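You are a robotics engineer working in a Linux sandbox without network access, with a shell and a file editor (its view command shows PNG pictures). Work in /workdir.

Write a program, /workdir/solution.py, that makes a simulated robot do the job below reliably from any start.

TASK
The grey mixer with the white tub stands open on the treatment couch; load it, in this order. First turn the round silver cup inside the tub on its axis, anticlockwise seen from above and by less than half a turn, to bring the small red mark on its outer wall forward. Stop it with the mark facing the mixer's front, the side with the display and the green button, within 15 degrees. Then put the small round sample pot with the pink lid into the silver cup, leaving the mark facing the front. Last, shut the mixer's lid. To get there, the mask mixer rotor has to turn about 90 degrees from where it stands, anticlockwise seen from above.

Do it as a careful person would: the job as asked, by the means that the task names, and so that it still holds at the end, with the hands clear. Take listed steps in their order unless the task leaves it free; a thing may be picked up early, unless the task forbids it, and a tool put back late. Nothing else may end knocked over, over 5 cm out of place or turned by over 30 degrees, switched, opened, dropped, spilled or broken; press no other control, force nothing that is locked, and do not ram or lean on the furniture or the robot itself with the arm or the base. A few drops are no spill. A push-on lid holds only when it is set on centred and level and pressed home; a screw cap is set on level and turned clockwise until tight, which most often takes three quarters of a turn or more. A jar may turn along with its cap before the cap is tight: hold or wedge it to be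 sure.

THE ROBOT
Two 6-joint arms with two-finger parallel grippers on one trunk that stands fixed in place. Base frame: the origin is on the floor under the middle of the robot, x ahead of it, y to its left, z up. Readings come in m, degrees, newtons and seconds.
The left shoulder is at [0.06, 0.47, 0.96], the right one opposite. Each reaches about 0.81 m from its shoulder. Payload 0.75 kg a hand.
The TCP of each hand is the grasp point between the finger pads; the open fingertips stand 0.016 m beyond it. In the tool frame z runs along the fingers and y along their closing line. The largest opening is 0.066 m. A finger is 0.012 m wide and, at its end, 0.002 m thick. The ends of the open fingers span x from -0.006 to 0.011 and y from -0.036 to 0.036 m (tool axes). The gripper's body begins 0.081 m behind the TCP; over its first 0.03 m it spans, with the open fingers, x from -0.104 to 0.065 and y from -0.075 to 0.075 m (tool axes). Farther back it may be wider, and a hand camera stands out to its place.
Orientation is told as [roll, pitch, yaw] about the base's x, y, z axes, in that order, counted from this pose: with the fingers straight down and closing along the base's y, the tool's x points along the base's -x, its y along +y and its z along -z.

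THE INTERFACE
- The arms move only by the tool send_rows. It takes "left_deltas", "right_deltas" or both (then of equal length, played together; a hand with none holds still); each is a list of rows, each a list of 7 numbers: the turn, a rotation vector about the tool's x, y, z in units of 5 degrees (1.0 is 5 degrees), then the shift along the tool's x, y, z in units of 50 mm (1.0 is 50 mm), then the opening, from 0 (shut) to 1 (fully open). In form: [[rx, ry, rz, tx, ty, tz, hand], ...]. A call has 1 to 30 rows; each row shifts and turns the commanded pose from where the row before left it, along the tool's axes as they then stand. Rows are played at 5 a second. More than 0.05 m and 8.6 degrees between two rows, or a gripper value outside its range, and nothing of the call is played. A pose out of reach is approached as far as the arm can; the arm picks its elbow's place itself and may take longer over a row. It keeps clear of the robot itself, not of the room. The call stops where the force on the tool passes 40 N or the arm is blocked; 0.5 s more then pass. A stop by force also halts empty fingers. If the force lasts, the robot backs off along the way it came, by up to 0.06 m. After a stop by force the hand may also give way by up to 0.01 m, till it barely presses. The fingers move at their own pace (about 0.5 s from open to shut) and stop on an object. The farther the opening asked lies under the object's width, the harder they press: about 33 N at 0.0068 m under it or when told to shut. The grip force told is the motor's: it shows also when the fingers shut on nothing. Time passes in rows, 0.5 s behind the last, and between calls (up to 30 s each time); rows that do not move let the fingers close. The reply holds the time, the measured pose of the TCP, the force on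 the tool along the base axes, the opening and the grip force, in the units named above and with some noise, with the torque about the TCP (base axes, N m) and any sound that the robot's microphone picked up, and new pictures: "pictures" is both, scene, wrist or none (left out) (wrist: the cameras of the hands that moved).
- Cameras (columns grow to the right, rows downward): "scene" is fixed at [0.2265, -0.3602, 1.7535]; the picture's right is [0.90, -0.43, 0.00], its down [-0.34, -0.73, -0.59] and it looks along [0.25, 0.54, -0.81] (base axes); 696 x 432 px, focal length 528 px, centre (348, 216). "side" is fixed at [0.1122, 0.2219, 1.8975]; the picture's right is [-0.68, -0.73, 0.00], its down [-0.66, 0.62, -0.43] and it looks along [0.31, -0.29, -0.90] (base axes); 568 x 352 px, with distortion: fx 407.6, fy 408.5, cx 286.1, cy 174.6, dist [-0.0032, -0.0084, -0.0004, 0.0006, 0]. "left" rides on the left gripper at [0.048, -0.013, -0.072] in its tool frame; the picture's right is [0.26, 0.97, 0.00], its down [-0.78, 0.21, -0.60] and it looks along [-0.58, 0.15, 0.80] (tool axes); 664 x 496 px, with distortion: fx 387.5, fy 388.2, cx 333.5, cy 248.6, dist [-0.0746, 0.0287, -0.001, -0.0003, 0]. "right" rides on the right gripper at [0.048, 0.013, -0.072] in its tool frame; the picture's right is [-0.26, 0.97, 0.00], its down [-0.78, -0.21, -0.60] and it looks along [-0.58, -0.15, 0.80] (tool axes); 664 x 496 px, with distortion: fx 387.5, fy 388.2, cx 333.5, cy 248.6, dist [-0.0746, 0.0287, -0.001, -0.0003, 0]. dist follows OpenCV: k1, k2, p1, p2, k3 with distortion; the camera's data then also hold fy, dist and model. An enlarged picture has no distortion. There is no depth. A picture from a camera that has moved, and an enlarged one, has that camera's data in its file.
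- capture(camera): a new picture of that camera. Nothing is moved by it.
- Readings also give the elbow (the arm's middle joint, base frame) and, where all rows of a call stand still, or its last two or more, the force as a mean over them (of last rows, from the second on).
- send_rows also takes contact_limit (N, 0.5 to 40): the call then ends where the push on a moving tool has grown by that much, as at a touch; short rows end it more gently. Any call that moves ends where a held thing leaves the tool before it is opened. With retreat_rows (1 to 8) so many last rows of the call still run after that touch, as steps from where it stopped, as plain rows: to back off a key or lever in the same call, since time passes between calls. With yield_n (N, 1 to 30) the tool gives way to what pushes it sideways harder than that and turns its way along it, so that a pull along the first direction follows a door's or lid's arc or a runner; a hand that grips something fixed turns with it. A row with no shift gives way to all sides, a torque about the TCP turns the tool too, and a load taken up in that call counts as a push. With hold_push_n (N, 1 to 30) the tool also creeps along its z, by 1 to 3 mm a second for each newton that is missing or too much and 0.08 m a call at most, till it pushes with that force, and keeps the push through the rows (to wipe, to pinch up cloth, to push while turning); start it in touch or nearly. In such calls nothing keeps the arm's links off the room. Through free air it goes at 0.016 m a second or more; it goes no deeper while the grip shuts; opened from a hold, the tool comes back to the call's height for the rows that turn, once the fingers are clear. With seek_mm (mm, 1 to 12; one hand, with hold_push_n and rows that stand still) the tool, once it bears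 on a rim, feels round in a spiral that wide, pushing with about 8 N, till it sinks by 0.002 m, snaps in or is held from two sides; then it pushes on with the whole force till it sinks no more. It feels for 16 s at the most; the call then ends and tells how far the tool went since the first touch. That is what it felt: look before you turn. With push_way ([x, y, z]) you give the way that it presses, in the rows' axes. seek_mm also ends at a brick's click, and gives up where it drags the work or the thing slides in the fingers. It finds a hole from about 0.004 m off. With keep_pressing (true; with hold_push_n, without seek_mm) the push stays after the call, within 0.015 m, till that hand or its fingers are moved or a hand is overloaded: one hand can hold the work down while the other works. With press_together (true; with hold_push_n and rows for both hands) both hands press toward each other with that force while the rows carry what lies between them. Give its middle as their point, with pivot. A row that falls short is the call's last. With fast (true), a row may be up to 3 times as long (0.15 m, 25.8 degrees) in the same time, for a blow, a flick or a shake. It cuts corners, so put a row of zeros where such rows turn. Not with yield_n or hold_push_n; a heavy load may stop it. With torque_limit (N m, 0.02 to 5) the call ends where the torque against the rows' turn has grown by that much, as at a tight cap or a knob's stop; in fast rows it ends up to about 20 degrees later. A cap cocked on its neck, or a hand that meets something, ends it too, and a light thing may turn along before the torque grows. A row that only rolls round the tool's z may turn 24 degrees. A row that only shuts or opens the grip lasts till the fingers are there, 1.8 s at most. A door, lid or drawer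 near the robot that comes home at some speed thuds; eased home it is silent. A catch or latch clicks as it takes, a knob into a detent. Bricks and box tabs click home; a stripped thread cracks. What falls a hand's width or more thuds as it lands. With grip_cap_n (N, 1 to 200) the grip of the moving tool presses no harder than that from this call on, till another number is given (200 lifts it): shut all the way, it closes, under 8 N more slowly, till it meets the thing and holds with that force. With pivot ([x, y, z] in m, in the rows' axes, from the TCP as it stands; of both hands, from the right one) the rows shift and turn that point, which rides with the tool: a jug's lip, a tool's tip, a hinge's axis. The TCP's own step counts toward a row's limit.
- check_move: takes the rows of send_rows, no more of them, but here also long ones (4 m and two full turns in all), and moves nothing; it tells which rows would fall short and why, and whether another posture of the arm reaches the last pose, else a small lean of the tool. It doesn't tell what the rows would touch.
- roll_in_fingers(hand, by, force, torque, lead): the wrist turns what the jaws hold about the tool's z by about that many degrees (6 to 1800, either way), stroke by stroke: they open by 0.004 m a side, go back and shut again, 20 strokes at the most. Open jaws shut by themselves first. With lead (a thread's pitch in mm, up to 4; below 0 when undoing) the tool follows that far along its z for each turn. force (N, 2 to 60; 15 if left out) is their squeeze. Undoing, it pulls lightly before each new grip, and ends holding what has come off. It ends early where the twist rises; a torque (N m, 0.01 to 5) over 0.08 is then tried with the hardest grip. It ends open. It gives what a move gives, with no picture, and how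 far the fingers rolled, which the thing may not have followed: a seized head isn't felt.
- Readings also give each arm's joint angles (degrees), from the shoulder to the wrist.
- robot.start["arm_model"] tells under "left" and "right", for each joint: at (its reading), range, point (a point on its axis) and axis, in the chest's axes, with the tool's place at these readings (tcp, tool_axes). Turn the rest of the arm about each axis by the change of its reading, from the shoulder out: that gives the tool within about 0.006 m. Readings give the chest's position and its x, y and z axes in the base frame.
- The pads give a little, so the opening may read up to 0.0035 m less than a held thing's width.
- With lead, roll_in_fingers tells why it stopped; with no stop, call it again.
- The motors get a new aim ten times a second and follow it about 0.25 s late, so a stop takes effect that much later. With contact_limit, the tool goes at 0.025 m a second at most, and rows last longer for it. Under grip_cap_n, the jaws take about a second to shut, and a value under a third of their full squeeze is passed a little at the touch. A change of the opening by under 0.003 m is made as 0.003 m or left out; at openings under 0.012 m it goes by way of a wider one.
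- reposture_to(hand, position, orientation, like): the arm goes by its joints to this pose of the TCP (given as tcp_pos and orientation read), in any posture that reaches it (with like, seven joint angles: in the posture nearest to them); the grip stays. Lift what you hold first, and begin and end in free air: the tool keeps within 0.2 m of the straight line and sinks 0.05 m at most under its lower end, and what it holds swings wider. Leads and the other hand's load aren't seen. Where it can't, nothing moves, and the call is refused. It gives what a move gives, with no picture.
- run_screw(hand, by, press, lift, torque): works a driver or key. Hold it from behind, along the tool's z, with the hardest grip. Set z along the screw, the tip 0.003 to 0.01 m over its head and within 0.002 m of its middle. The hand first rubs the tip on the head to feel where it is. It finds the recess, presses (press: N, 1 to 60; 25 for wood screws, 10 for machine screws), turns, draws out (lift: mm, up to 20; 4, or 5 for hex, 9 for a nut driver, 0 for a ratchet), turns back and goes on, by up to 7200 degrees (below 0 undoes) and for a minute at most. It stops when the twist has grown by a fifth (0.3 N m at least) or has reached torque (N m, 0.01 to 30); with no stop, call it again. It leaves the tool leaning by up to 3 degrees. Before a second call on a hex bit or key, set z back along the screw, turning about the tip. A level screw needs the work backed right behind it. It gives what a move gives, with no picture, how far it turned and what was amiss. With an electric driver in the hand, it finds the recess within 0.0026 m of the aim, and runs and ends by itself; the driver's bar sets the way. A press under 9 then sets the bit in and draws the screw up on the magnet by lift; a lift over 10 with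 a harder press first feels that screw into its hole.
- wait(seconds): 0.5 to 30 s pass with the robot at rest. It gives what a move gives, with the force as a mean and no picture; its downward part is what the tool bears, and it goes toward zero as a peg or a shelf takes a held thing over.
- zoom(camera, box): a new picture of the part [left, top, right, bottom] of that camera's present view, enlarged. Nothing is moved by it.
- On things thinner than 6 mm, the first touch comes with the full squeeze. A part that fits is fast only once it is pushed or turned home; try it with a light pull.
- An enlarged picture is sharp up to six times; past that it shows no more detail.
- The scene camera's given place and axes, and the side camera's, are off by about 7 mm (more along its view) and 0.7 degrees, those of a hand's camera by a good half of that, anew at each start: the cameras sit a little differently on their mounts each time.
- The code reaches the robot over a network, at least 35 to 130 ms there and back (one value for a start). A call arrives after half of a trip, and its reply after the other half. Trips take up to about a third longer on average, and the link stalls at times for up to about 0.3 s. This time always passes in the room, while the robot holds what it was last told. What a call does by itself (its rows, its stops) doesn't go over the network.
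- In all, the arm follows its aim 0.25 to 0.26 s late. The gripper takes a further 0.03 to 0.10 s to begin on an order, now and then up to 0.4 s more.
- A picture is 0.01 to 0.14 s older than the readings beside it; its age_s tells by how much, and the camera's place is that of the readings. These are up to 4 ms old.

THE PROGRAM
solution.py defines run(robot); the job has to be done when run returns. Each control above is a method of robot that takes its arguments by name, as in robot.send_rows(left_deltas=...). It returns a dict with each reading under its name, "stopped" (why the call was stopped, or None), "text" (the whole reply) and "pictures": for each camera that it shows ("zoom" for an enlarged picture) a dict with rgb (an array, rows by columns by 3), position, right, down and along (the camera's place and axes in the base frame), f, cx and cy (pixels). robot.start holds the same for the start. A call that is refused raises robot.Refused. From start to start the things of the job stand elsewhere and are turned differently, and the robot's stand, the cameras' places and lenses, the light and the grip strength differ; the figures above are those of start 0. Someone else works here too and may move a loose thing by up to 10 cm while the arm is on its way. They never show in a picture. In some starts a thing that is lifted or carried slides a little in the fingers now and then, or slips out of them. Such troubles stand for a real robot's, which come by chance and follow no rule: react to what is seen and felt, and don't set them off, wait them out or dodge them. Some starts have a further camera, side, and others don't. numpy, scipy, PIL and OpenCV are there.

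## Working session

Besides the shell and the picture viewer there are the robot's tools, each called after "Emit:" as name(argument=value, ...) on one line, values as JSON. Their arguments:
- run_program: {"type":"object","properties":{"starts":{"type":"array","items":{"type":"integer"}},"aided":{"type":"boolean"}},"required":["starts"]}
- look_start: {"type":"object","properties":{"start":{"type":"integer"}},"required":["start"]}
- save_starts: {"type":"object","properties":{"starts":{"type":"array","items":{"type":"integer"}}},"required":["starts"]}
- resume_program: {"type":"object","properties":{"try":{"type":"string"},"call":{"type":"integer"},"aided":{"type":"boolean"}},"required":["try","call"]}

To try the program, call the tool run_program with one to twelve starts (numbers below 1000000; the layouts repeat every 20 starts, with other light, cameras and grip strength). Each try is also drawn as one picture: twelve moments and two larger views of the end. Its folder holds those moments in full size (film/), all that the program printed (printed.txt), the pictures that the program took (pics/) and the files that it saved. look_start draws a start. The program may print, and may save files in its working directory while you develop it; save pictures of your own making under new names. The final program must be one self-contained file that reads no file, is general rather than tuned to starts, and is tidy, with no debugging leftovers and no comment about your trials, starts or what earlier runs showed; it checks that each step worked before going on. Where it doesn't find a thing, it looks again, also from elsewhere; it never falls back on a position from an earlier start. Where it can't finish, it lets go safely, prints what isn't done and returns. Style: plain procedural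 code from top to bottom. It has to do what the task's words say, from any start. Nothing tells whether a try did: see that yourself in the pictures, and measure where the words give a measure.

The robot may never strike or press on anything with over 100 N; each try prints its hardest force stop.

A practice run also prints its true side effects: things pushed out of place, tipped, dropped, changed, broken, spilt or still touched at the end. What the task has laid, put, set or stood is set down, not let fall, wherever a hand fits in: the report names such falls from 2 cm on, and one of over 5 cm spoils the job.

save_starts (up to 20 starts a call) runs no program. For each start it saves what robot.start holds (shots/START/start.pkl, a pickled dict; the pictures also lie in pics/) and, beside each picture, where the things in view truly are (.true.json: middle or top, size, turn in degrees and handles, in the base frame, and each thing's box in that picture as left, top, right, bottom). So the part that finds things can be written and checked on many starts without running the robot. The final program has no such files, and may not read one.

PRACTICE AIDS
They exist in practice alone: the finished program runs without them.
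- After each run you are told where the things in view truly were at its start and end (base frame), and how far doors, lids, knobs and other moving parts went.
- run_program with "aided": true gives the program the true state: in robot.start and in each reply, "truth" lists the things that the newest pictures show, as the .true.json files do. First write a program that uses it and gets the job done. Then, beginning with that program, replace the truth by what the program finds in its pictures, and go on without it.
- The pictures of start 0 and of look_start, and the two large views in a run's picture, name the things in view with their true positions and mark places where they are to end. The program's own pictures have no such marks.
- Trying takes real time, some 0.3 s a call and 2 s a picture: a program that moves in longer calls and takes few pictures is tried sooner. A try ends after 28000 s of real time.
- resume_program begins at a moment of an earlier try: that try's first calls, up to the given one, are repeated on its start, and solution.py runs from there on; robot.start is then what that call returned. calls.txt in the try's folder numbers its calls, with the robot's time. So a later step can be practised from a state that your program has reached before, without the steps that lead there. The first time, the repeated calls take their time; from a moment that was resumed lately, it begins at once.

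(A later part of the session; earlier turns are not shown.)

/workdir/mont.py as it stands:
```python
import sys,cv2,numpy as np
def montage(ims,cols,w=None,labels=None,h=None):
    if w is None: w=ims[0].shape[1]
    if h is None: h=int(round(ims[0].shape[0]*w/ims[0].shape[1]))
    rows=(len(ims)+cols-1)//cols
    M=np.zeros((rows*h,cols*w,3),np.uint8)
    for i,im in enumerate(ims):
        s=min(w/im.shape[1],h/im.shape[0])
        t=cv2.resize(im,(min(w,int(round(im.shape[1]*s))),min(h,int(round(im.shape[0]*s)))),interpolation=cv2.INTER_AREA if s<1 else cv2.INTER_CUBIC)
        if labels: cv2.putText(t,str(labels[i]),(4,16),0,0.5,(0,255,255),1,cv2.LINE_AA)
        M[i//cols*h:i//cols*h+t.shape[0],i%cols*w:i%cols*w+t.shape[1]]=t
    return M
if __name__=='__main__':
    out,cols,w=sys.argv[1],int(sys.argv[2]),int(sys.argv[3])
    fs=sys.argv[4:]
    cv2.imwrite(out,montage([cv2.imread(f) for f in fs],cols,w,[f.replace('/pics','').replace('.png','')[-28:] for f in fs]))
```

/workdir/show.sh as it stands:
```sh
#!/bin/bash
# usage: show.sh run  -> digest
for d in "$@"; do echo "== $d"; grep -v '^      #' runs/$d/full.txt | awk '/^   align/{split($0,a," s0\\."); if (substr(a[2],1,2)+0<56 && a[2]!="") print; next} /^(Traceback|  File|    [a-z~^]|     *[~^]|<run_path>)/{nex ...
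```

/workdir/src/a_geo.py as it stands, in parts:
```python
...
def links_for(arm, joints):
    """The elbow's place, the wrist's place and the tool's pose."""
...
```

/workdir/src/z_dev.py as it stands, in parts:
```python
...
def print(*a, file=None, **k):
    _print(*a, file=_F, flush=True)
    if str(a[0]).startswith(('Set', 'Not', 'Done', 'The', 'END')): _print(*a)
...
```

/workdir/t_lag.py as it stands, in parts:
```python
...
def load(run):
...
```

```bash
cd /workdir && cat > t_lag2.py <<'E'
from t_lag import *
E=[]
for run in sys.argv[1:]:
    L=load(run)
    for a,e in zip(L,L[1:]):
        if e['want'] is None or e['stop'] or e['m'][2,3]>0.95: continue
        start=links_for(e['arm'],e['q0'])[2]
        d=norm(e['want'][:3,3]-start[:3,3])
        if abs(e['c']-e['c0']).max()<1e-3 or e['rows']==30: continue
        E.append((run,e['n'],d*1e3,*(1000*(e['m'][:3,3]-e['want'][:3,3])),1000*(e['want'][2,3]-start[2,3])))
A=np.array([e[2:] for e in E])
for lo,hi in((0,6),(6,15),(15,45),(45,100),(100,999)):
    s=A[(A[:,0]>=lo)&(A[:,0]<hi)]
    print(lo,hi,len(s),'xy rms %.1f max %.1f'%(np.sqrt((s[:,1:3]**2).sum(1).mean()),norm(s[:,1:3],axis=1).max()),'z mean %.1f sd %.1f min %.1f max %.1f'%(s[:,3].mean(),s[:,3].std(),s[:,3].min(),s[:,3].max()))
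for e in E:
    if abs(e[5])>7 : print(e[0],e[1],np.round(e[2:]))
E
python t_lag2.py 011_start5 011_start12 011_start2 011_start14; ./show.sh 011_start5 011_start12 011_start2 011_start14
```

```text
0 6 84 xy rms 1.5 max 4.2 z mean -0.9 sd 3.2 min -8.3 max 10.3
6 15 34 xy rms 1.9 max 4.2 z mean -0.5 sd 5.1 min -21.2 max 7.3
15 45 56 xy rms 2.8 max 8.0 z mean -1.7 sd 4.8 min -14.1 max 7.3
45 100 34 xy rms 3.5 max 10.0 z mean 0.8 sd 3.1 min -7.1 max 8.6
100 999 7 xy rms 7.2 max 11.5 z mean 0.9 sd 4.8 min -6.6 max 8.8
011_start5 27 [32.00 -0.00 -3.00 -8.00 32.00]
011_start5 28 [10.00  2.00 -1.00  7.00  8.00]
011_start5 38 [  6.00   1.00   0.00  10.00   5.00]
011_start5 48 [80.00 -1.00  0.00 -7.00 79.00]
011_start5 92 [32.00 -0.00 -0.00 -7.00 32.00]
011_start5 101 [31.00 -0.00 -2.00 -8.00 31.00]
011_start12 9 [ 13.00  -0.00  -2.00 -21.00  12.00]
011_start12 15 [ 3.00  1.00  0.00 -8.00 -1.00]
011_start12 61 [ 140.00    0.00   -2.00    9.00 -116.00]
011_start12 107 [ 6.00  0.00 -1.00 -7.00 -5.00]
011_start12 113 [ 5.00  1.00 -1.00  9.00  5.00]
011_start2 66 [ 31.00  -7.00  -4.00 -14.00  31.00]
011_start14 56 [31.00 -2.00  1.00 -8.00 31.00]
011_start14 66 [32.00 -4.00 -1.00 -9.00 32.00]
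011_start14 72 [ 11.00  -0.00  -2.00 -11.00   7.00]
011_start14 76 [ 58.00   3.00   3.00   9.00 -58.00]
011_start14 81 [ 25.00   2.00   4.00   7.00 -25.00]
011_start14 85 [35.00 -3.00 -2.00 -8.00 35.00]
== 011_start5
MIXER [ 0.484 -0.054] yaw -0.7 [0.49, -0.05, 0.8] ['0.97', '0.98']
MARK #5 90.5 true 90.0
SWING right 5.6 4 22.4 lean 12@ 184 hd 158 cl  8 b 39 r-107 z0.843
     reach miss [-0.3, -3.4, -8.4] 9.0
Setback (turn the cup's mark to the front): the right hand was stopped: stopped in row 3 (right hand): the force on the tool passed its limit at 40 N (the readings are fr
MARK #55 165.5 true 165.0
SWING right 3.6 1 14.5 lean 12@ 188 hd 162 cl  9 b 39 r-108 z0.843
     reach miss [-3.1, -1.5, -6.4] 7.3
MARK #72 179.5 true 180.8
POT #79 [0.4737, 0.0869, 0.7391] [0.475, 0.09, 0.749] 0 ['39/0.82p', '25/0.52', '22/0.45', '20/0.42']
CARRY left 19.4 lean 30@  70 hd  70 cl 37 b 54 r -84 z0.762 -> lean 30@ 110 hd 110 cl  4 b 23 r-150 z0.837 None
POT #82 [0.4737, 0.0893, 0.7407] [0.475, 0.09, 0.749] 0 ['38/0.79p']
POT #87 [0.4736, 0.0899, 0.7415] [0.475, 0.09, 0.749] 0 ['32/0.67p']
     reach miss [-0.1, -1.6, -8.3] 8.4
POT #108 [0.4971, -0.0622, 0.803] [0.494, -0.063, 0.812] 0 ['45/0.94p']
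MARK #110 180.5 true 180.8
LID
     reach miss [-1.1, 3.5, -6.4] 7.4
Done.
END t=238 calls=122 cpu=29
#46 t88.3 r n7 [0.4893, -0.0518, 0.8371] F [-18.7, -20.3, -5.8] g 0.0515 0.0 q [47, 53, 0, 48, -9, 70, -106] R 255.1 L 84.9 P [0.475, 0.09, 0.749] stopped in row 3 (right hand): the force on the tool passed its limit at 40 N (the readings are from after 
#118 t226.8 r n6 [0.4549, -0.1068, 0.9143] F [-3.7, -2.9, -1.2] g 0.0 25.2 q [37, 30, 0, 75, 16, 62, 34] R 270.8 L -0.0 P [0.494, -0.063, 0.812] stopped in row 4 (right hand): the force on the tool changed by as much as was asked; the commanded pose now 
== 011_start12
MIXER [ 0.487 -0.072] yaw 0.1 [0.49, -0.05, 0.8] ['0.98', '0.98']
MARK #6 91.5 true 90.0
SWING right 4.8 4 22.1 lean 12@ 184 hd 158 cl  8 b 43 r-110 z0.843
     reach miss [-3.4, -2.1, -6.2] 7.4
     reach miss [-2.4, -3.1, -6.4] 7.5
     reach miss [-3.8, -3.5, -6.6] 8.3
MARK #60 186.5 true 187.39999999999998
SWING right 2.9 1 -6.5 lean 12@ 198 hd 173 cl  9 b 43 r-124 z0.843
MARK #75 180.0 true 180.39999999999998
POT #82 None [0.56, 0.211, 0.749] 0 ['20/0.41', '19/0.39p', '18/0.38', '18/0.38']
POT #84 None [0.56, 0.211, 0.749] 0 ['25/0.52p', '24/0.50p', '23/0.49', '18/0.37p']
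POT #86 [0.5677, 0.2218, 0.7343] [0.56, 0.211, 0.749] 0 ['28/0.58p', '21/0.44', '18/0.49', '18/0.48']
CARRY left 16.1 lean 30@  80 hd  80 cl180 b 50 r -78 z0.757 -> lean 30@ 110 hd 110 cl  4 b 31 r-151 z0.837 None
POT #89 [0.5601, 0.2136, 0.7324] [0.56, 0.211, 0.749] 0 ['35/0.72p']
POT #94 [0.5587, 0.2135, 0.736] [0.56, 0.211, 0.749] 0 ['35/0.74p']
     reach miss [1.2, -1.1, 8.6] 8.8
POT #124 [0.4918, -0.0607, 0.8034] [0.494, -0.062, 0.812] 0 ['43/0.90p']
MARK #126 180.5 true 180.39999999999998
LID
     reach miss [1.0, 1.0, -9.5] 9.6
Done.
END t=246 calls=138 cpu=31
#134 t234.4 r n7 [0.4547, -0.1046, 0.9206] F [-15.9, -12.0, -3.0] g 0.0 25.9 q [37, 29, 0, 76, 18, 61, 30] R 270.4 L -0.0 P [0.494, -0.062, 0.812] stopped in row 5 (right hand): the force on the tool changed by as much as was asked; the commanded pose no
== 011_start2
MIXER [ 0.387 -0.14 ] yaw -0.0 [0.39, -0.15, 0.8] ['0.97', '0.91']
MARK #5 89.5 true 90.0
SWING right 1.8 2 45.2 lean  4@ 157 hd 147 cl  7 b 81 r -97 z0.844
MARK #31 180.0 true 179.89999999999998
POT #37 [0.3877, 0.07, 0.7388] [0.387, 0.066, 0.749] 0 ['40/0.84p', '24/0.49', '23/0.48', '20/0.41']
CARRY right 4.6 lean 15@ 230 hd 230 cl 20 b 37 r-169 z0.762 -> lean 10@ 170 hd 170 cl  9 b 86 r-114 z0.826 None
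POT #42 [0.3891, 0.0663, 0.7344] [0.387, 0.066, 0.749] 0 ['39/0.80p']
POT #47 [0.3884, 0.0668, 0.7339] [0.387, 0.066, 0.749] 0 ['41/0.85p']
POT #71 [0.4022, -0.1514, 0.8026] [0.4, -0.154, 0.812] 0 ['47/0.97p']
MARK #73 176.5 true 176.8
LID
Done.
END t=180 calls=86 cpu=25
#82 t167.8 r n4 [0.3588, -0.2104, 0.915] F [-3.8, -2.3, 0.0] g 0.0 26.1 q [33, 5, 0, 114, 20, 48, 19] R 266.8 L -0.0 P [0.4, -0.154, 0.812] stopped in row 4 (right hand): the force on the tool changed by as much as was asked; the commanded pose now lies 
== 011_start14
MIXER [ 0.486 -0.156] yaw -0.7 [0.49, -0.15, 0.8] ['0.96', '0.97']
MARK #5 90.5 true 90.0
SWING right 1.8 2 44.8 lean  4@ 158 hd 148 cl  7 b 54 r-106 z0.844
     reach miss [-1.2, -0.7, -6.9] 7.0
MARK #31 179.0 true 178.8
     reach miss [1.3, -2.4, -6.9] 7.4
POT #38 [0.4838, 0.1277, 0.7367] [0.48, 0.13, 0.749] 0 ['40/0.83p', '23/0.48', '20/0.48', '20/0.41']
CARRY left 8.2 lean  5@  40 hd  40 cl136 b 53 r -77 z0.760 -> lean  5@ 140 hd 140 cl 25 b 45 r 164 z0.763 [0.41449904 0.00808418 0.74      ]
POT #41 [0.487, 0.1331, 0.7417] [0.48, 0.13, 0.749] 0 ['36/0.74p']
POT #46 None [0.479, 0.045, 0.749] 0 ['3/0.06']
POT #48 [0.4799, 0.0485, 0.7362] [0.479, 0.045, 0.749] 0 ['31/0.89p', '26/0.54', '25/0.53', '22/0.46']
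CARRY left 8.3 lean 10@ 120 hd 120 cl 67 b 48 r-165 z0.759 -> lean 10@  90 hd  90 cl 32 b 50 r-139 z0.763 [0.41449904 0.00808418 0.74      ]
POT #51 [0.486, 0.0454, 0.744] [0.479, 0.045, 0.749] 0 ['36/0.75p']
POT #53 [0.4863, 0.0454, 0.743] [0.479, 0.045, 0.749] 0 ['40/0.83p']
     reach miss [-3.7, -0.6, -8.9] 9.7
     reach miss [-7.8, -6.2, 0.4] 10.0
POT #69 [0.4127, 0.0042, 0.7368] [0.409, 0.009, 0.749] 0 ['41/0.85p', '18/0.38', '17/0.36', '17/0.35p']
CARRY right 2.7 lean  5@ 250 hd 250 cl 13 b 40 r 163 z0.760 -> lean  5@ 160 hd 160 cl 11 b 58 r-119 z0.825 None
POT #75 [0.4102, 0.0055, 0.7366] [0.409, 0.009, 0.749] 0 ['35/0.74p']
POT #80 [0.4109, 0.0065, 0.7376] [0.409, 0.009, 0.749] 0 ['35/0.73p']
POT #104 [0.5036, -0.1531, 0.8001] [0.5, -0.151, 0.812] 0 ['43/0.90p']
MARK #106 177.0 true 177.60000000000002
LID
Done.
END t=237 calls=118 cpu=37
#113 t224.0 r n6 [0.4661, -0.2119, 0.9153] F [-4.4, -2.1, -1.8] g 0.0 23.1 q [25, 20, 0, 92, 19, 57, 18] R 267.6 L -0.0 P [0.5, -0.151, 0.812] stopped in row 5 (right hand): the force on the tool changed by as much as was asked; the commanded pose now li
```

```bash
cd /workdir && python t_lag.py 011_start12 0 18; python t_lag.py 011_start12 95 118; python t_lag.py 011_start14 70 74;python t_lag.py 011_start2 62 68; python mont.py /tmp/m.png 2 664 runs/011_start12/o082_pot.jpg runs/011_start12/o084_pot.jpg runs/011_start12/o086_pot.jpg runs/011_start12/o089_pot.jpg
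```

```text
  3 l n12 dc [ 59.67 -34.49  43.57   0.32 -10.20] dq [ 61.09 -33.57  43.63  -0.70 -10.20] lag [-1.42 -0.93 -0.06  1.02 -0.00] tau [-0.15 -0.17  3.37] err [ 1  4 -3] 
  4 r n17 dc [ -4.17  17.51   9.36 -16.52 -47.49] dq [ -4.03  16.67   9.59 -15.96 -47.14] lag [-0.18  0.68  0.21 -0.45 -0.57] tau [-0.11  2.21  1.18] err [-2  0 -6] 
  7 r n30 dc [-5.85  7.55  0.84  7.72  0.14] dq [-5.89  7.46  1.43  7.26 -0.44] lag [-0.14  0.77 -0.38  0.01  0.02] tau [-0.22  1.16 -0.33] err [-5 11 13] 
  8 r n 8 dc [-1.53  1.84  0.22  1.94  0.00] dq [-1.57  2.47 -0.31  2.09  0.37] lag [-0.09  0.13  0.15 -0.14 -0.35] tau [ 0.31 -2.56 -5.79] err None 
  9 r n 1 dc [-0.19 -2.38  2.27 -0.30 -0.85] dq [-0.19 -0.26  2.14 -0.24 -0.82] lag [-0.09 -1.99  0.28 -0.19 -0.39] tau [-0.93  3.00  8.06] err [  0  -2 -21] 
 10 r n 2 dc [ 0.14 -2.30 -0.21  0.32  0.29] dq [-0.05 -2.82  0.55  0.17 -0.20] lag [ 0.10 -1.47 -0.48 -0.05  0.10] tau [-0.88  2.36  7.27] err [ 0 -1  4] 
 11 r n 2 dc [ 0.13  2.28 -1.02 -0.31  0.48] dq [-0.03  0.01 -0.25  0.09  0.05] lag [ 0.26  0.80 -1.26 -0.44  0.52] tau [ 0.88 -2.66 -5.93] err [ 0 -1  6] 
 12 r n 1 dc [ 0.13  0.85 -0.55 -0.10  0.32] dq [ 0.15  0.80 -0.70 -0.10  0.50] lag [ 0.24  0.85 -1.11 -0.45  0.35] tau [ 0.82 -3.74 -7.52] err [ 0  0  1] 
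 14 r n 5 dc [-0.46  6.31 -0.43 -1.71 -5.59] dq [-0.22  6.76 -1.21 -1.68 -4.70] lag [ 0.00  0.39 -0.33 -0.48 -0.53] tau [ 0.74 -3.24 -7.07] err [ 2  2  1] 
 15 r n 2 dc [-0.04 -2.23  2.20 -0.09 -1.23] dq [-0.05  0.18  1.48 -0.27 -1.26] lag [ 0.01 -2.02  0.39 -0.29 -0.51] tau [-0.90  2.76  7.84] err [ 1  0 -8] 
 16 r n 1 dc [ 0.09 -1.13  0.60  0.30  0.43] dq [ 0.04 -1.04  0.37 -0.03  0.16] lag [ 0.06 -2.11  0.62  0.04 -0.23] tau [-0.57  1.58  6.73] err [ 1  0  0] 
 18 r n 5 dc [-0.09  3.96  2.40 -0.33 -4.78] dq [-0.03  1.13  2.99 -0.11 -4.75] lag [ 0.00  0.72  0.04 -0.19 -0.26] tau [-0.49  4.03  3.57] err [ 1  1  5] 
 95 l n 4 dc [-0.30  4.48  0.33 -0.89 -2.97] dq [-0.24  2.02  0.46 -1.29 -2.47] lag [-0.07  0.11  0.45  0.70 -0.70] tau [-0.42  2.34  0.92] err [ 0 -3  4] 
 96 l n 2 dc [ 0.20  0.42 -0.68  0.52 -0.08] dq [-0.02  0.29 -0.00  0.19 -0.50] lag [ 0.14  0.24 -0.22  1.03 -0.28] tau [ 0.78  0.50 -1.74] err [ 1 -2  1] 
 97 l n 1 dc [ 0.15  0.13 -0.10  0.33  0.49] dq [ 0.10  0.07  0.03  0.46  0.04] lag [ 0.19  0.30 -0.36  0.90  0.18] tau [ 2.00 -0.48 -3.85] err [ 1  0  0] 
 98 l n 4 dc [ 0.00  0.00  0.00 -0.00 -0.00] dq [ 0.11  0.37 -0.56  0.29  0.63] lag [ 0.08 -0.07  0.20  0.62 -0.45] tau [ 0.90  1.89  0.09] err [ 0  1 -1] 
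 99 l n 4 dc [ 0.02 -5.26  0.80  0.80  2.84] dq [ 0.08 -3.09  0.92  0.67  2.54] lag [ 0.03 -2.24  0.09  0.74 -0.15] tau [-1.22 -1.82  2.51] err [-3  2 -6] 
100 l n 7 dc [ 3.46 -5.78 -0.92  1.50  6.30] dq [ 3.41 -5.47 -0.63  1.44  6.12] lag [ 0.07 -2.55 -0.20  0.80  0.03] tau [ 0.22 -4.53 -2.34] err [ 0  3 -3] 
101 l n17 dc [-32.80  -2.17 -13.08  18.90 -12.98] dq [-32.32  -4.87 -13.34  19.28 -12.08] lag [-0.40  0.16  0.06  0.42 -0.87] tau [ 1.11 -1.60 -5.31] err [  7   7  14] 
102 l n 2 dc [-0.69 -1.07  2.80 -1.37 -3.09] dq [-0.75  0.16  1.55 -1.08 -2.68] lag [-0.34 -1.08  1.30  0.12 -1.28] tau [-0.79  2.60  4.20] err [ 2 -2  6] 
103 l n 2 dc [ 0.21 -1.08  1.47 -0.38 -0.54] dq [-0.02 -0.14  2.57 -0.35 -1.59] lag [-0.11 -2.02  0.20  0.09 -0.22] tau [-1.38  0.88  6.00] err [-1  0 -7] 
104 l n 1 dc [ 0.12 -0.12 -1.05 -0.04  1.06] dq [ 0.02 -0.20 -0.36 -0.11  0.66] lag [-0.01 -1.94 -0.49  0.17  0.17] tau [ 0.23 -4.87 -2.78] err [-2  0 -3] 
106 l n 6 dc [-1.80 10.66 -8.03  1.33 -2.58] dq [-1.70  8.47 -8.37  1.41 -1.80] lag [-0.11  0.25 -0.15  0.09 -0.61] tau [ 0.53 -2.14 -5.63] err [ 1 -4  5] 
107 l n 2 dc [ 0.30 -2.46  2.69 -0.72 -1.48] dq [ 0.20  0.11  2.00 -0.79 -1.66] lag [-0.01 -2.31  0.54  0.16 -0.44] tau [-1.75  0.73  5.86] err [ 0 -1 -7] 
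108 l n 1 dc [ 0.08 -0.94  0.47  0.27  0.40] dq [ 0.02 -0.95  0.46  0.34 -0.08] lag [ 0.05 -2.30  0.55  0.08  0.04] tau [-0.85  0.14  5.09] err [ 1  0  0] 
110 l n 4 dc [-1.15  8.86 -8.78  1.69  1.64] dq [-0.92  6.60 -8.74  1.27  2.35] lag [-0.18 -0.04  0.51  0.50 -0.68] tau [ 0.66 -3.01 -6.08] err [ 0 -2  4] 
111 l n 2 dc [ 0.25 -2.55  2.40 -0.07 -1.67] dq [ 0.06  0.03  1.85  0.12 -1.46] lag [ 0.01 -2.63  1.06  0.31 -0.89] tau [-1.15  1.50  6.15] err [ 0  1 -7] 
112 l n 1 dc [ 0.03 -0.67  0.16 -0.33  0.44] dq [-0.01 -0.33  0.21  0.02  0.34] lag [ 0.05 -2.97  1.01 -0.04 -0.79] tau [-0.03 -5.59 -3.01] err [-1  1 -5] 
113 l n 2 dc [ 0.06 -0.41 -0.45 -0.20 -0.59] dq [ 0.10 -1.08  0.10 -0.54 -0.77] lag [ 0.01 -2.30  0.46  0.30 -0.62] tau [-0.70  0.04  4.62] err [ 1 -1  9] 
114 l n 9 dc [-0.39  4.93  1.03 -0.45 -3.22] dq [-0.36  2.30  1.68 -0.26 -3.63] lag [-0.02  0.32 -0.18  0.11 -0.21] tau [ 1.11 -2.15 -5.52] err [-1 -4  6] 
115 l n 2 dc [ 0.25  0.32  0.33 -0.18  0.52] dq [-0.03  0.34 -0.12  0.15  0.27] lag [ 0.26  0.30  0.27 -0.22  0.04] tau [ 0.10  2.14  1.33] err [-1 -3  2] 
116 l n 2 dc [ 0.40 -2.61  1.19 -0.51 -0.78] dq [ 0.45 -0.17  0.93 -0.62 -0.21] lag [ 0.21 -2.15  0.53 -0.11 -0.52] tau [-1.28  1.22  5.64] err [ 0  1 -1] 
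117 l n 4 dc [ 0.00 -0.00  0.00 -0.00 -0.00] dq [ 0.13 -0.43  0.89 -0.45 -0.76] lag [ 0.07 -1.72 -0.36  0.34  0.23] tau [-1.01  0.14  4.42] err [ 1  1  1] 
118 l n 7 dc [-0.16 -2.19 -2.82  1.43  4.43] dq [ 0.08 -1.55 -2.97  1.31  4.67] lag [-0.17 -2.36 -0.21  0.47 -0.01] tau [ 0.01 -5.10 -2.71] err [ 2  3 -1] 
 70 l n17 dc [ 54.62 -28.70 -22.41   4.72  88.84] dq [ 54.08 -29.80 -21.47   3.98  87.60] lag [ 0.27 -0.87 -0.58  0.05  0.33] tau [ 0.24 -2.06 -1.72] err [-8 -6 16] 
 71 r n23 dc [ 51.97  69.85 -30.00  -0.22 -41.67] dq [ 53.28  69.29 -30.99  -1.34 -40.48] lag [ 0.15  0.22  0.99  0.24 -0.98] tau [-0.09  3.31  2.76] err [ 6 -6 -7] 
 72 r n 2 dc [ 0.50 -2.05  0.52  1.09 -0.58] dq [ 0.35 -0.07  0.97  1.21 -1.06] lag [ 0.31 -1.76  0.54  0.13 -0.50] tau [ 0.20  2.41  6.59] err [  0  -2 -11] 
 73 r n 1 dc [ 0.15 -0.88 -0.69 -0.31  0.50] dq [ 0.19 -0.49  0.16 -0.07  0.11] lag [ 0.27 -2.14 -0.31 -0.12 -0.11] tau [-0.09 -1.38  2.33] err [-2 -1 -7] 
 74 r n 1 dc [-0.20 -0.39 -0.52 -0.05  0.35] dq [ 0.07 -0.21 -0.42 -0.21  0.26] lag [-0.00 -2.32 -0.42  0.05 -0.01] tau [ 0.09 -5.22 -3.07] err [-1  0 -2] 
 62 r n 1 dc [ 0.25  0.18  0.36 -0.12  0.48] dq [ 0.31  0.03  0.21 -0.62 -0.02] lag [-0.03  0.97  1.12  0.26  0.29] tau [ 0.08  7.43  6.60] err [ 2  1  2] 
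 63 r n 1 dc [-0.22  0.15  0.14  0.50  0.23] dq [-0.01 -0.01  0.02  0.10  0.32] lag [-0.23  1.14  1.25  0.66  0.20] tau [-0.60  7.73  6.63] err [ 1  0  2] 
 64 r n 1 dc [-0.03  0.17  0.14  0.40 -0.51] dq [-0.15 -0.01  0.03  0.47 -0.09] lag [-0.10  1.31  1.36  0.60 -0.23] tau [-0.40  8.53  8.42] err [ 1  0  2] 
 65 r n 4 dc [ 0.00  0.00  0.00  0.00  0.00] dq [ 0.03  0.31  0.14  0.14 -0.11] lag [-0.14  1.00  1.21  0.45 -0.12] tau [-0.72  5.91  4.93] err [-1 -1 -3] 
 66 r n 7 dc [ 0.34 -4.69 -2.14  0.71  5.00] dq [ 0.17 -1.76 -1.03  1.14  5.06] lag [ 0.03 -1.93  0.10  0.03 -0.18] tau [-0.23 -4.26 -3.20] err [ -7  -4 -14] 
 67 r n 3 dc [-0.13 -1.44 -0.50 -0.59 -0.52] dq [-0.03 -1.44 -0.27 -0.11 -0.45] lag [-0.07 -1.93 -0.13 -0.45 -0.24] tau [-0.34 -3.95 -3.05] err [-2  0 -1] 
 68 r n 6 dc [ 2.03 -7.46 -4.65  1.02 12.41] dq [ 1.57 -7.34 -4.78  0.80 11.98] lag [ 0.39 -2.05 -0.00 -0.24  0.19] tau [ 0.29 -3.86 -3.30] err [ 0  0 -1] 
```

View /tmp/m.png

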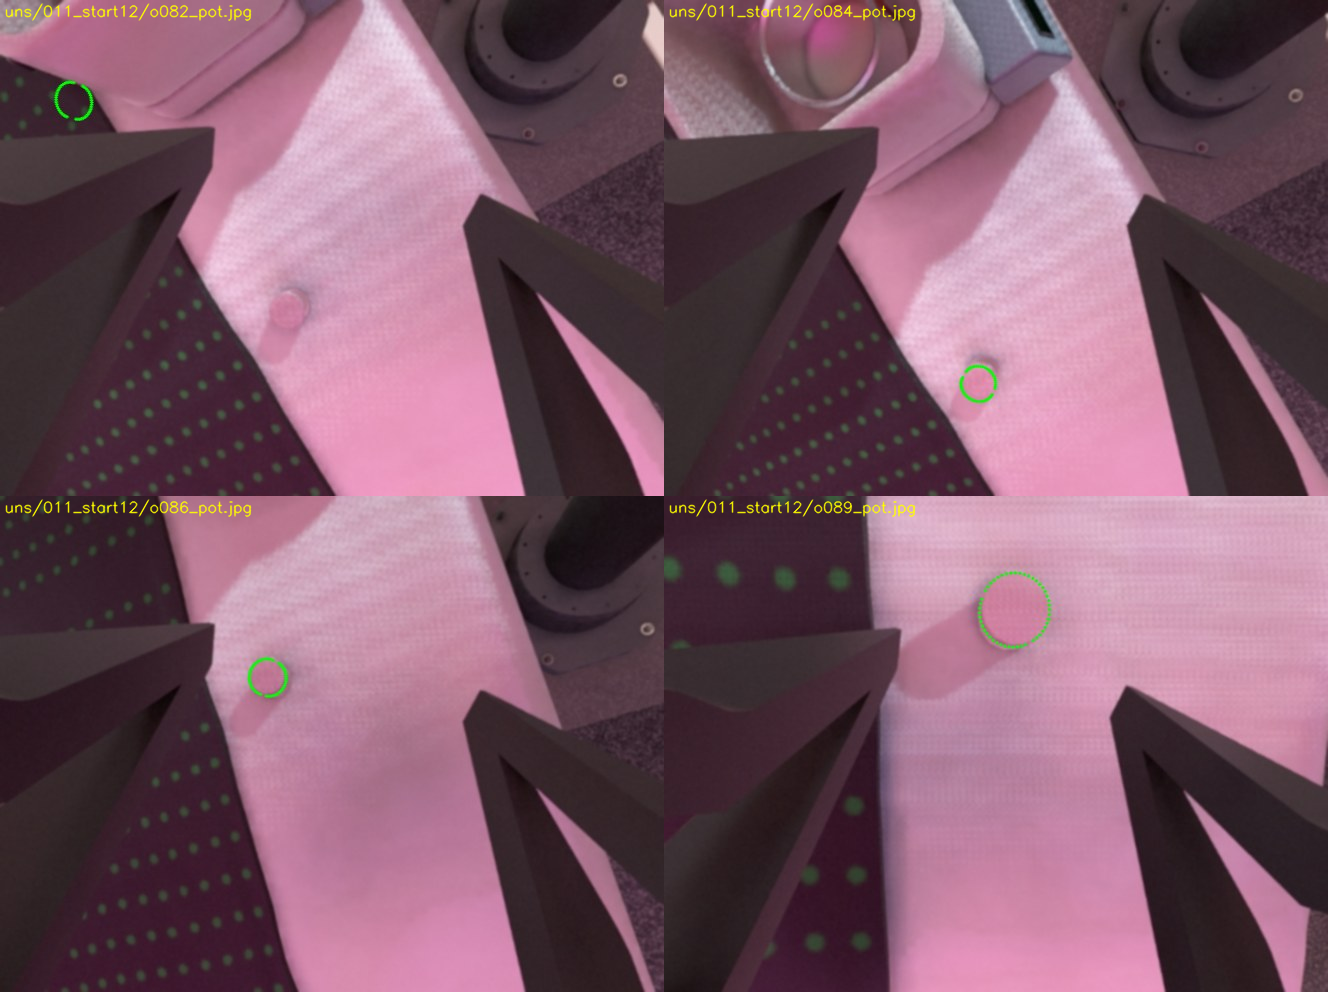

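Emit:
save_starts(starts=[1000,1001,1002,1003,1004,1005,1006,1007,1008,1009,1010,1011,1012,1013,1014,1015,1016,1017,1018,1019])

```text
shots/1000: start.pkl, pics/000_scene.true.json, pics/000_right.true.json, pics/000_left.true.json, pics/000_side.true.json
shots/1001: start.pkl, pics/000_scene.true.json, pics/000_right.true.json, pics/000_left.true.json, pics/000_side.true.json
shots/1002: start.pkl, pics/000_scene.true.json, pics/000_right.true.json, pics/000_left.true.json, pics/000_side.true.json
shots/1003: start.pkl, pics/000_scene.true.json, pics/000_right.true.json, pics/000_left.true.json, pics/000_side.true.json
shots/1004: start.pkl, pics/000_scene.true.json, pics/000_right.true.json, pics/000_left.true.json, pics/000_side.true.json
shots/1005: start.pkl, pics/000_scene.true.json, pics/000_right.true.json, pics/000_left.true.json, pics/000_side.true.json
shots/1006: start.pkl, pics/000_scene.true.json, pics/000_right.true.json, pics/000_left.true.json, pics/000_side.true.json
shots/1007: start.pkl, pics/000_scene.true.json, pics/000_right.true.json, pics/000_left.true.json, pics/000_side.true.json
shots/1008: start.pkl, pics/000_scene.true.json, pics/000_right.true.json, pics/000_left.true.json, pics/000_side.true.json
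shots/1009: start.pkl, pics/000_scene.true.json, pics/000_right.true.json, pics/000_left.true.json, pics/000_side.true.json
shots/1010: start.pkl, pics/000_scene.true.json, pics/000_right.true.json, pics/000_left.true.json, pics/000_side.true.json
shots/1011: start.pkl, pics/000_scene.true.json, pics/000_right.true.json, pics/000_left.true.json, pics/000_side.true.json
shots/1012: start.pkl, pics/000_scene.true.json, pics/000_right.true.json, pics/000_left.true.json, pics/000_side.true.json
shots/1013: start.pkl, pics/000_scene.true.json, pics/000_right.true.json, pics/000_left.true.json, pics/000_side.true.json
shots/1014: start.pkl, pics/000_scene.true.json, pics/000_right.true.json, pics/000_left.true.json, pics/000_side.true.json
shots/1015: start.pkl, pics/000_scene.true.json, pics/000_right.true.json, pics/000_left.true.json, pics/000_side.true.json
shots/1016: start.pkl, pics/000_scene.true.json, pics/000_right.true.json, pics/000_left.true.json, pics/000_side.true.json
shots/1017: start.pkl, pics/000_scene.true.json, pics/000_right.true.json, pics/000_left.true.json, pics/000_side.true.json
shots/1018: start.pkl, pics/000_scene.true.json, pics/000_right.true.json, pics/000_left.true.json, pics/000_side.true.json
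shots/1019: start.pkl, pics/000_scene.true.json, pics/000_right.true.json, pics/000_left.true.json, pics/000_side.true.json
```

Emit:
save_starts(starts=[1020,1021,1022,1023,1024,1025,1026,1027,1028,1029,1030,1031,1032,1033,1034,1035,1036,1037,1038,1039])

```text
shots/1020: start.pkl, pics/000_scene.true.json, pics/000_right.true.json, pics/000_left.true.json, pics/000_side.true.json
shots/1021: start.pkl, pics/000_scene.true.json, pics/000_right.true.json, pics/000_left.true.json, pics/000_side.true.json
shots/1022: start.pkl, pics/000_scene.true.json, pics/000_right.true.json, pics/000_left.true.json, pics/000_side.true.json
shots/1023: start.pkl, pics/000_scene.true.json, pics/000_right.true.json, pics/000_left.true.json, pics/000_side.true.json
shots/1024: start.pkl, pics/000_scene.true.json, pics/000_right.true.json, pics/000_left.true.json, pics/000_side.true.json
shots/1025: start.pkl, pics/000_scene.true.json, pics/000_right.true.json, pics/000_left.true.json, pics/000_side.true.json
shots/1026: start.pkl, pics/000_scene.true.json, pics/000_right.true.json, pics/000_left.true.json, pics/000_side.true.json
shots/1027: start.pkl, pics/000_scene.true.json, pics/000_right.true.json, pics/000_left.true.json, pics/000_side.true.json
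shots/1028: start.pkl, pics/000_scene.true.json, pics/000_right.true.json, pics/000_left.true.json, pics/000_side.true.json
shots/1029: start.pkl, pics/000_scene.true.json, pics/000_right.true.json, pics/000_left.true.json, pics/000_side.true.json
shots/1030: start.pkl, pics/000_scene.true.json, pics/000_right.true.json, pics/000_left.true.json, pics/000_side.true.json
shots/1031: start.pkl, pics/000_scene.true.json, pics/000_right.true.json, pics/000_left.true.json, pics/000_side.true.json
shots/1032: start.pkl, pics/000_scene.true.json, pics/000_right.true.json, pics/000_left.true.json, pics/000_side.true.json
shots/1033: start.pkl, pics/000_scene.true.json, pics/000_right.true.json, pics/000_left.true.json, pics/000_side.true.json
shots/1034: start.pkl, pics/000_scene.true.json, pics/000_right.true.json, pics/000_left.true.json, pics/000_side.true.json
shots/1035: start.pkl, pics/000_scene.true.json, pics/000_right.true.json, pics/000_left.true.json, pics/000_side.true.json
shots/1036: start.pkl, pics/000_scene.true.json, pics/000_right.true.json, pics/000_left.true.json, pics/000_side.true.json
shots/1037: start.pkl, pics/000_scene.true.json, pics/000_right.true.json, pics/000_left.true.json, pics/000_side.true.json
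shots/1038: start.pkl, pics/000_scene.true.json, pics/000_right.true.json, pics/000_left.true.json, pics/000_side.true.json
shots/1039: start.pkl, pics/000_scene.true.json, pics/000_right.true.json, pics/000_left.true.json, pics/000_side.true.json
```

```bash
cd /workdir && cat rl.py t_pot2.py mont.py; ls shots/1000/pics
```

```text
import pickle,sys,glob,time
exec(open('src/a_geo.py').read()+open('src/b_see.py').read())
from mont import montage
def logs(run): return pickle.load(open(f'runs/{run}/log.pkl','rb'))
def V(e,hues=False):
    v=view_of(e["rgb"],e["camera"],hues);v.free=e['free'].copy();return v
def draw(view,outline,P,im=None,k=1,col=(0,255,0)):
    if im is None: im=cv2.resize((255*view.tone[...,::-1]**1.5).astype(np.uint8),None,fx=k,fy=k,interpolation=cv2.INTER_CUBIC)
    e=outline(apply(inv(P),view.camera[:3,3]));px,_=traced(view,e,P)
    for u,f in zip(px,view.free[cells_of(view,px)]):
        if abs(u).max()<3000: cv2.circle(im,tuple(np.int32(((u+.5)*k-.5)*8)),8,col if f else (255,0,0),-1,cv2.LINE_AA,3)
    return im
def crop(view,outline,P,half,size=320,dz=.01):
    r=half*view.f/norm(view.camera[:3,3]-P[:3,3]);k=size/2/r;u=pixels_of(view,P[:3,3]+[0,0,dz])
    im=np.pad(draw(view,outline,P,k=k),((size,size),(size,size),(0,0)));x,y=np.clip(np.int32(u*k)+size//2,0,[im.shape[1]-size,im.shape[0]-size]);return im[y:y+size,x:x+size]
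from rl import *
import sys
def measures(view,fit):
    eye=apply(inv(fit.pose),view.camera[:3,3])
    e=pot_outline(eye);px,ac=traced(view,e,fit.pose)
    ways = np.rint(np.arctan2(ac[..., 1], ac[..., 0]) * 12 / np.pi).astype(int) % 12
    c=cells_of(view,px);fr=view.free[c]
    score=(view.maps[(ways,*c)]*fr).sum()/max(fr.sum(),1)
    sp=turn('z',np.arange(0,360,15))[...,0]
    def col(r,z): return np.log(tones_at(view,pixels_of(view,apply(fit.pose,sp*r+[0,0,z]))[None])[0])
    i=np.r_[col(.005,POT_HEIGHT),col(.011,POT_HEIGHT)];o=col(.022,.015)
    ci=i[:,0]-i[:,1];co=o[:,0]-o[:,1]
    return score,np.median(ci),np.std(ci),np.median(np.median(ci)-co),np.percentile(np.median(ci)-co,25),np.exp(i).mean()/1.5,np.median(i[:,2]-i[:,1])
T=[];F=[]
for run in sys.argv[1:]:
    for e in logs(run):
        if e['tag']!='pot': continue
        t=np.array(e['truth'].get('sample pot of cream')['centre'])
        view=V(e,True);middle,reach=e['middle'],e['reach']
        for x, y in grid(*[around(reach - 0.04, 0.08)] * 2):
            guess = shift(*(middle + [x, y, 0]))
            if (abs(pixels_of(view, guess[:3, 3]) - view.centre) < 1.3 * view.centre).all():
                steps = around(0.04, 3 * norm(view.camera[:3, 3] - guess[:3, 3]) / view.f)
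                fit=locate(view, pot_outline, guess, grid([0], steps, steps, around(0.006, 0.006)),(0.01, 0.01, 0.2, 0.005))
                row=[fit.count,fit.share,*measures(view,fit),e['n']]
                (T if norm(fit.pose[:3,3]+[0,0,.009]-t)<.013 else F).append(row)
np.set_printoptions(precision=2,suppress=True,linewidth=150)
T=np.array(T);F=np.array(F);pickle.dump((T,F),open('/tmp/tf.pkl','wb'))
print('count share score chroma std contrast c25 red b-g n');T=T[T[:,0]>10];print(len(T));print(T.min(0));print(T.max(0));F=F[(F[:,0]>12)&(F[:,4]<.04)&(F[:,3]>.15)];print(len(F));print(F[np.argsort(-F[:,1])[:16]])
import sys,cv2,numpy as np
def montage(ims,cols,w=None,labels=None,h=None):
    if w is None: w=ims[0].shape[1]
    if h is None: h=int(round(ims[0].shape[0]*w/ims[0].shape[1]))
    rows=(len(ims)+cols-1)//cols
    M=np.zeros((rows*h,cols*w,3),np.uint8)
    for i,im in enumerate(ims):
        s=min(w/im.shape[1],h/im.shape[0])
        t=cv2.resize(im,(min(w,int(round(im.shape[1]*s))),min(h,int(round(im.shape[0]*s)))),interpolation=cv2.INTER_AREA if s<1 else cv2.INTER_CUBIC)
        if labels: cv2.putText(t,str(labels[i]),(4,16),0,0.5,(0,255,255),1,cv2.LINE_AA)
        M[i//cols*h:i//cols*h+t.shape[0],i%cols*w:i%cols*w+t.shape[1]]=t
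    return M
if __name__=='__main__':
    out,cols,w=sys.argv[1],int(sys.argv[2]),int(sys.argv[3])
    fs=sys.argv[4:]
    cv2.imwrite(out,montage([cv2.imread(f) for f in fs],cols,w,[f.replace('/pics','').replace('.png','')[-28:] for f in fs]))
000_left.json
000_left.png
000_left.true.json
000_right.json
000_right.png
000_right.true.json
000_scene.json
000_scene.png
000_scene.true.json
000_side.json
000_side.png
000_side.true.json
```

```bash
cd /workdir && cat > t_crops.py <<'E'
from rl import *
import json,os
ims=[];lab=[]
for i in list(range(20))+list(range(1000,1040)):
    s=pickle.load(open(f'shots/{i}/start.pkl','rb'))
    for cam in('left','right','scene'):
        T={t['name']:t for t in json.load(open(f'shots/{i}/pics/000_{cam}.true.json'))['things']}
        if 'sample pot of cream' in T:
            b=T['sample pot of cream']['box'];x,y=(b[0]+b[2])//2,(b[1]+b[3])//2
            im=np.pad(s['pictures'][cam]['rgb'][...,::-1],((40,40),(40,40),(0,0)))
            ims.append(im[y:y+80,x:x+80].copy());lab.append(f'{i}{cam[0]}');break
cv2.imwrite('/tmp/m.png',montage(ims,10,150,lab));print(len(ims))
E
python t_crops.py
```

```text
Traceback (most recent call last):
  File "/workdir/t_crops.py", line 9, in <module>
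    b=T['sample pot of cream']['box'];x,y=(b[0]+b[2])//2,(b[1]+b[3])//2
      ~~~~~~~~~~~~~~~~~~~~~~~~^^^^^^^
KeyError: 'box'
```

View /tmp/m.png

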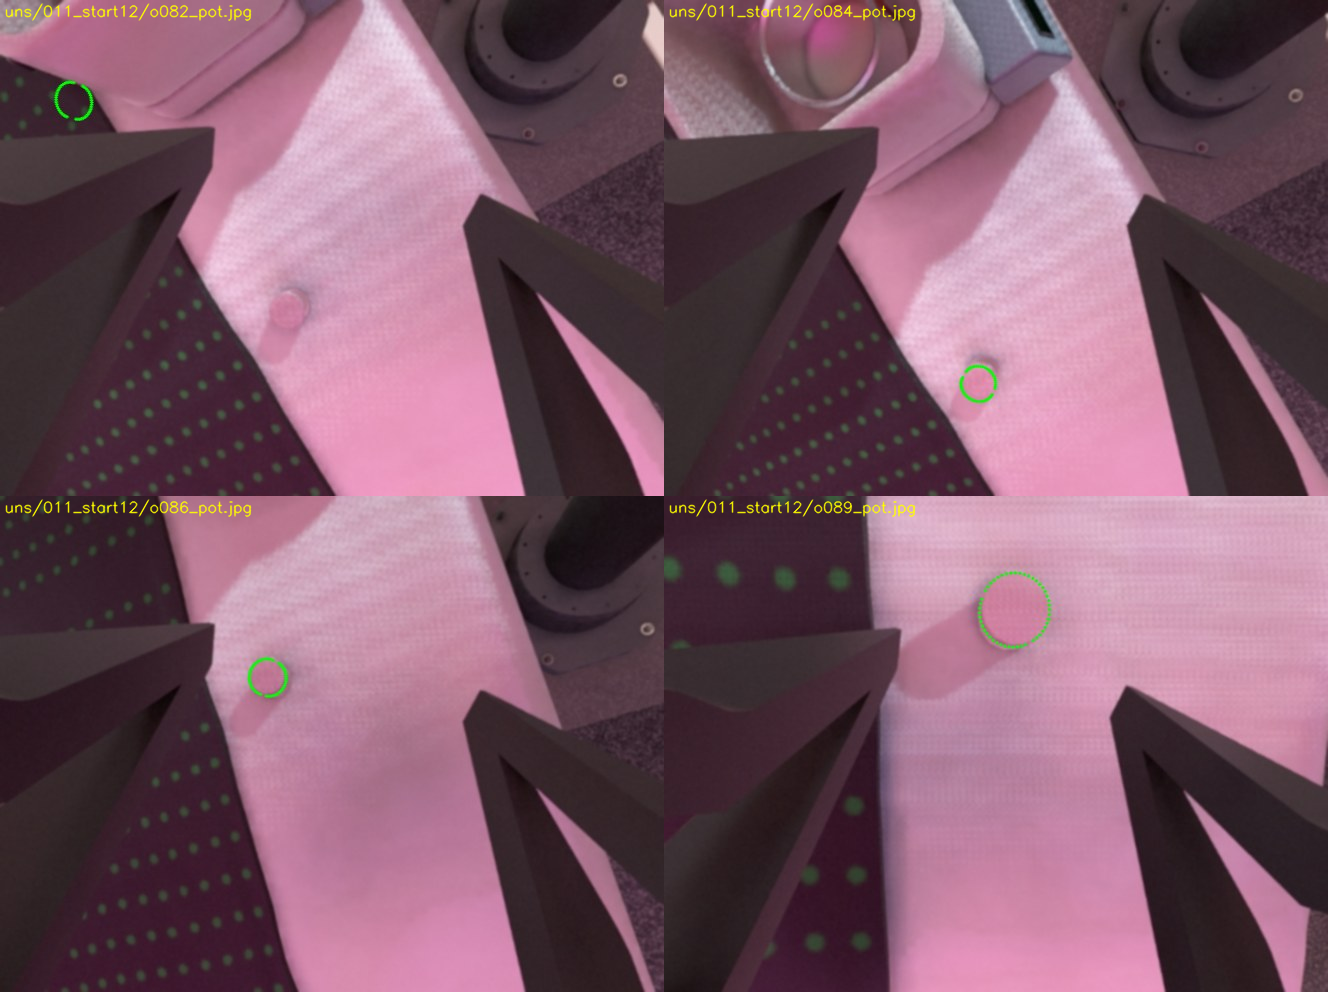

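```bash
cd /workdir && sed -i "s/if 'sample pot of cream' in T:/if 'box' in T.get('sample pot of cream',{}):/" t_crops.py && python t_crops.py
```

```text
60
```

View /tmp/m.png

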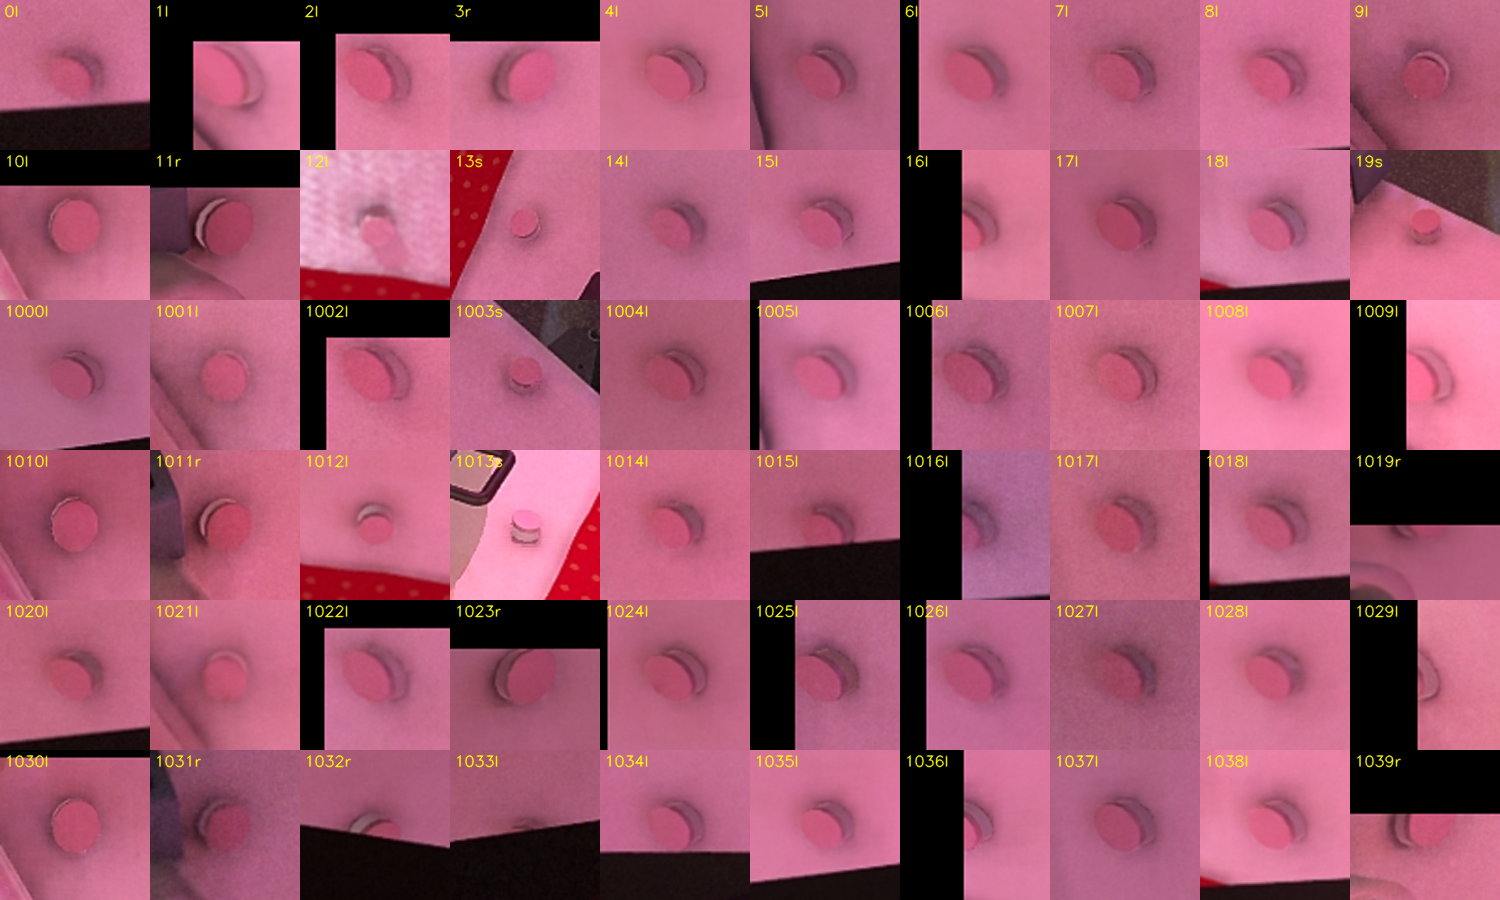

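```bash
cd /workdir && python - <<'E'
import cv2
from mont import montage
ids=list(range(20))+list(range(1000,1040))
cv2.imwrite('/tmp/m.png',montage([cv2.imread(f'shots/{i}/pics/000_scene.png') for i in ids],8,220,ids))
E
```

```text
(no output)
```

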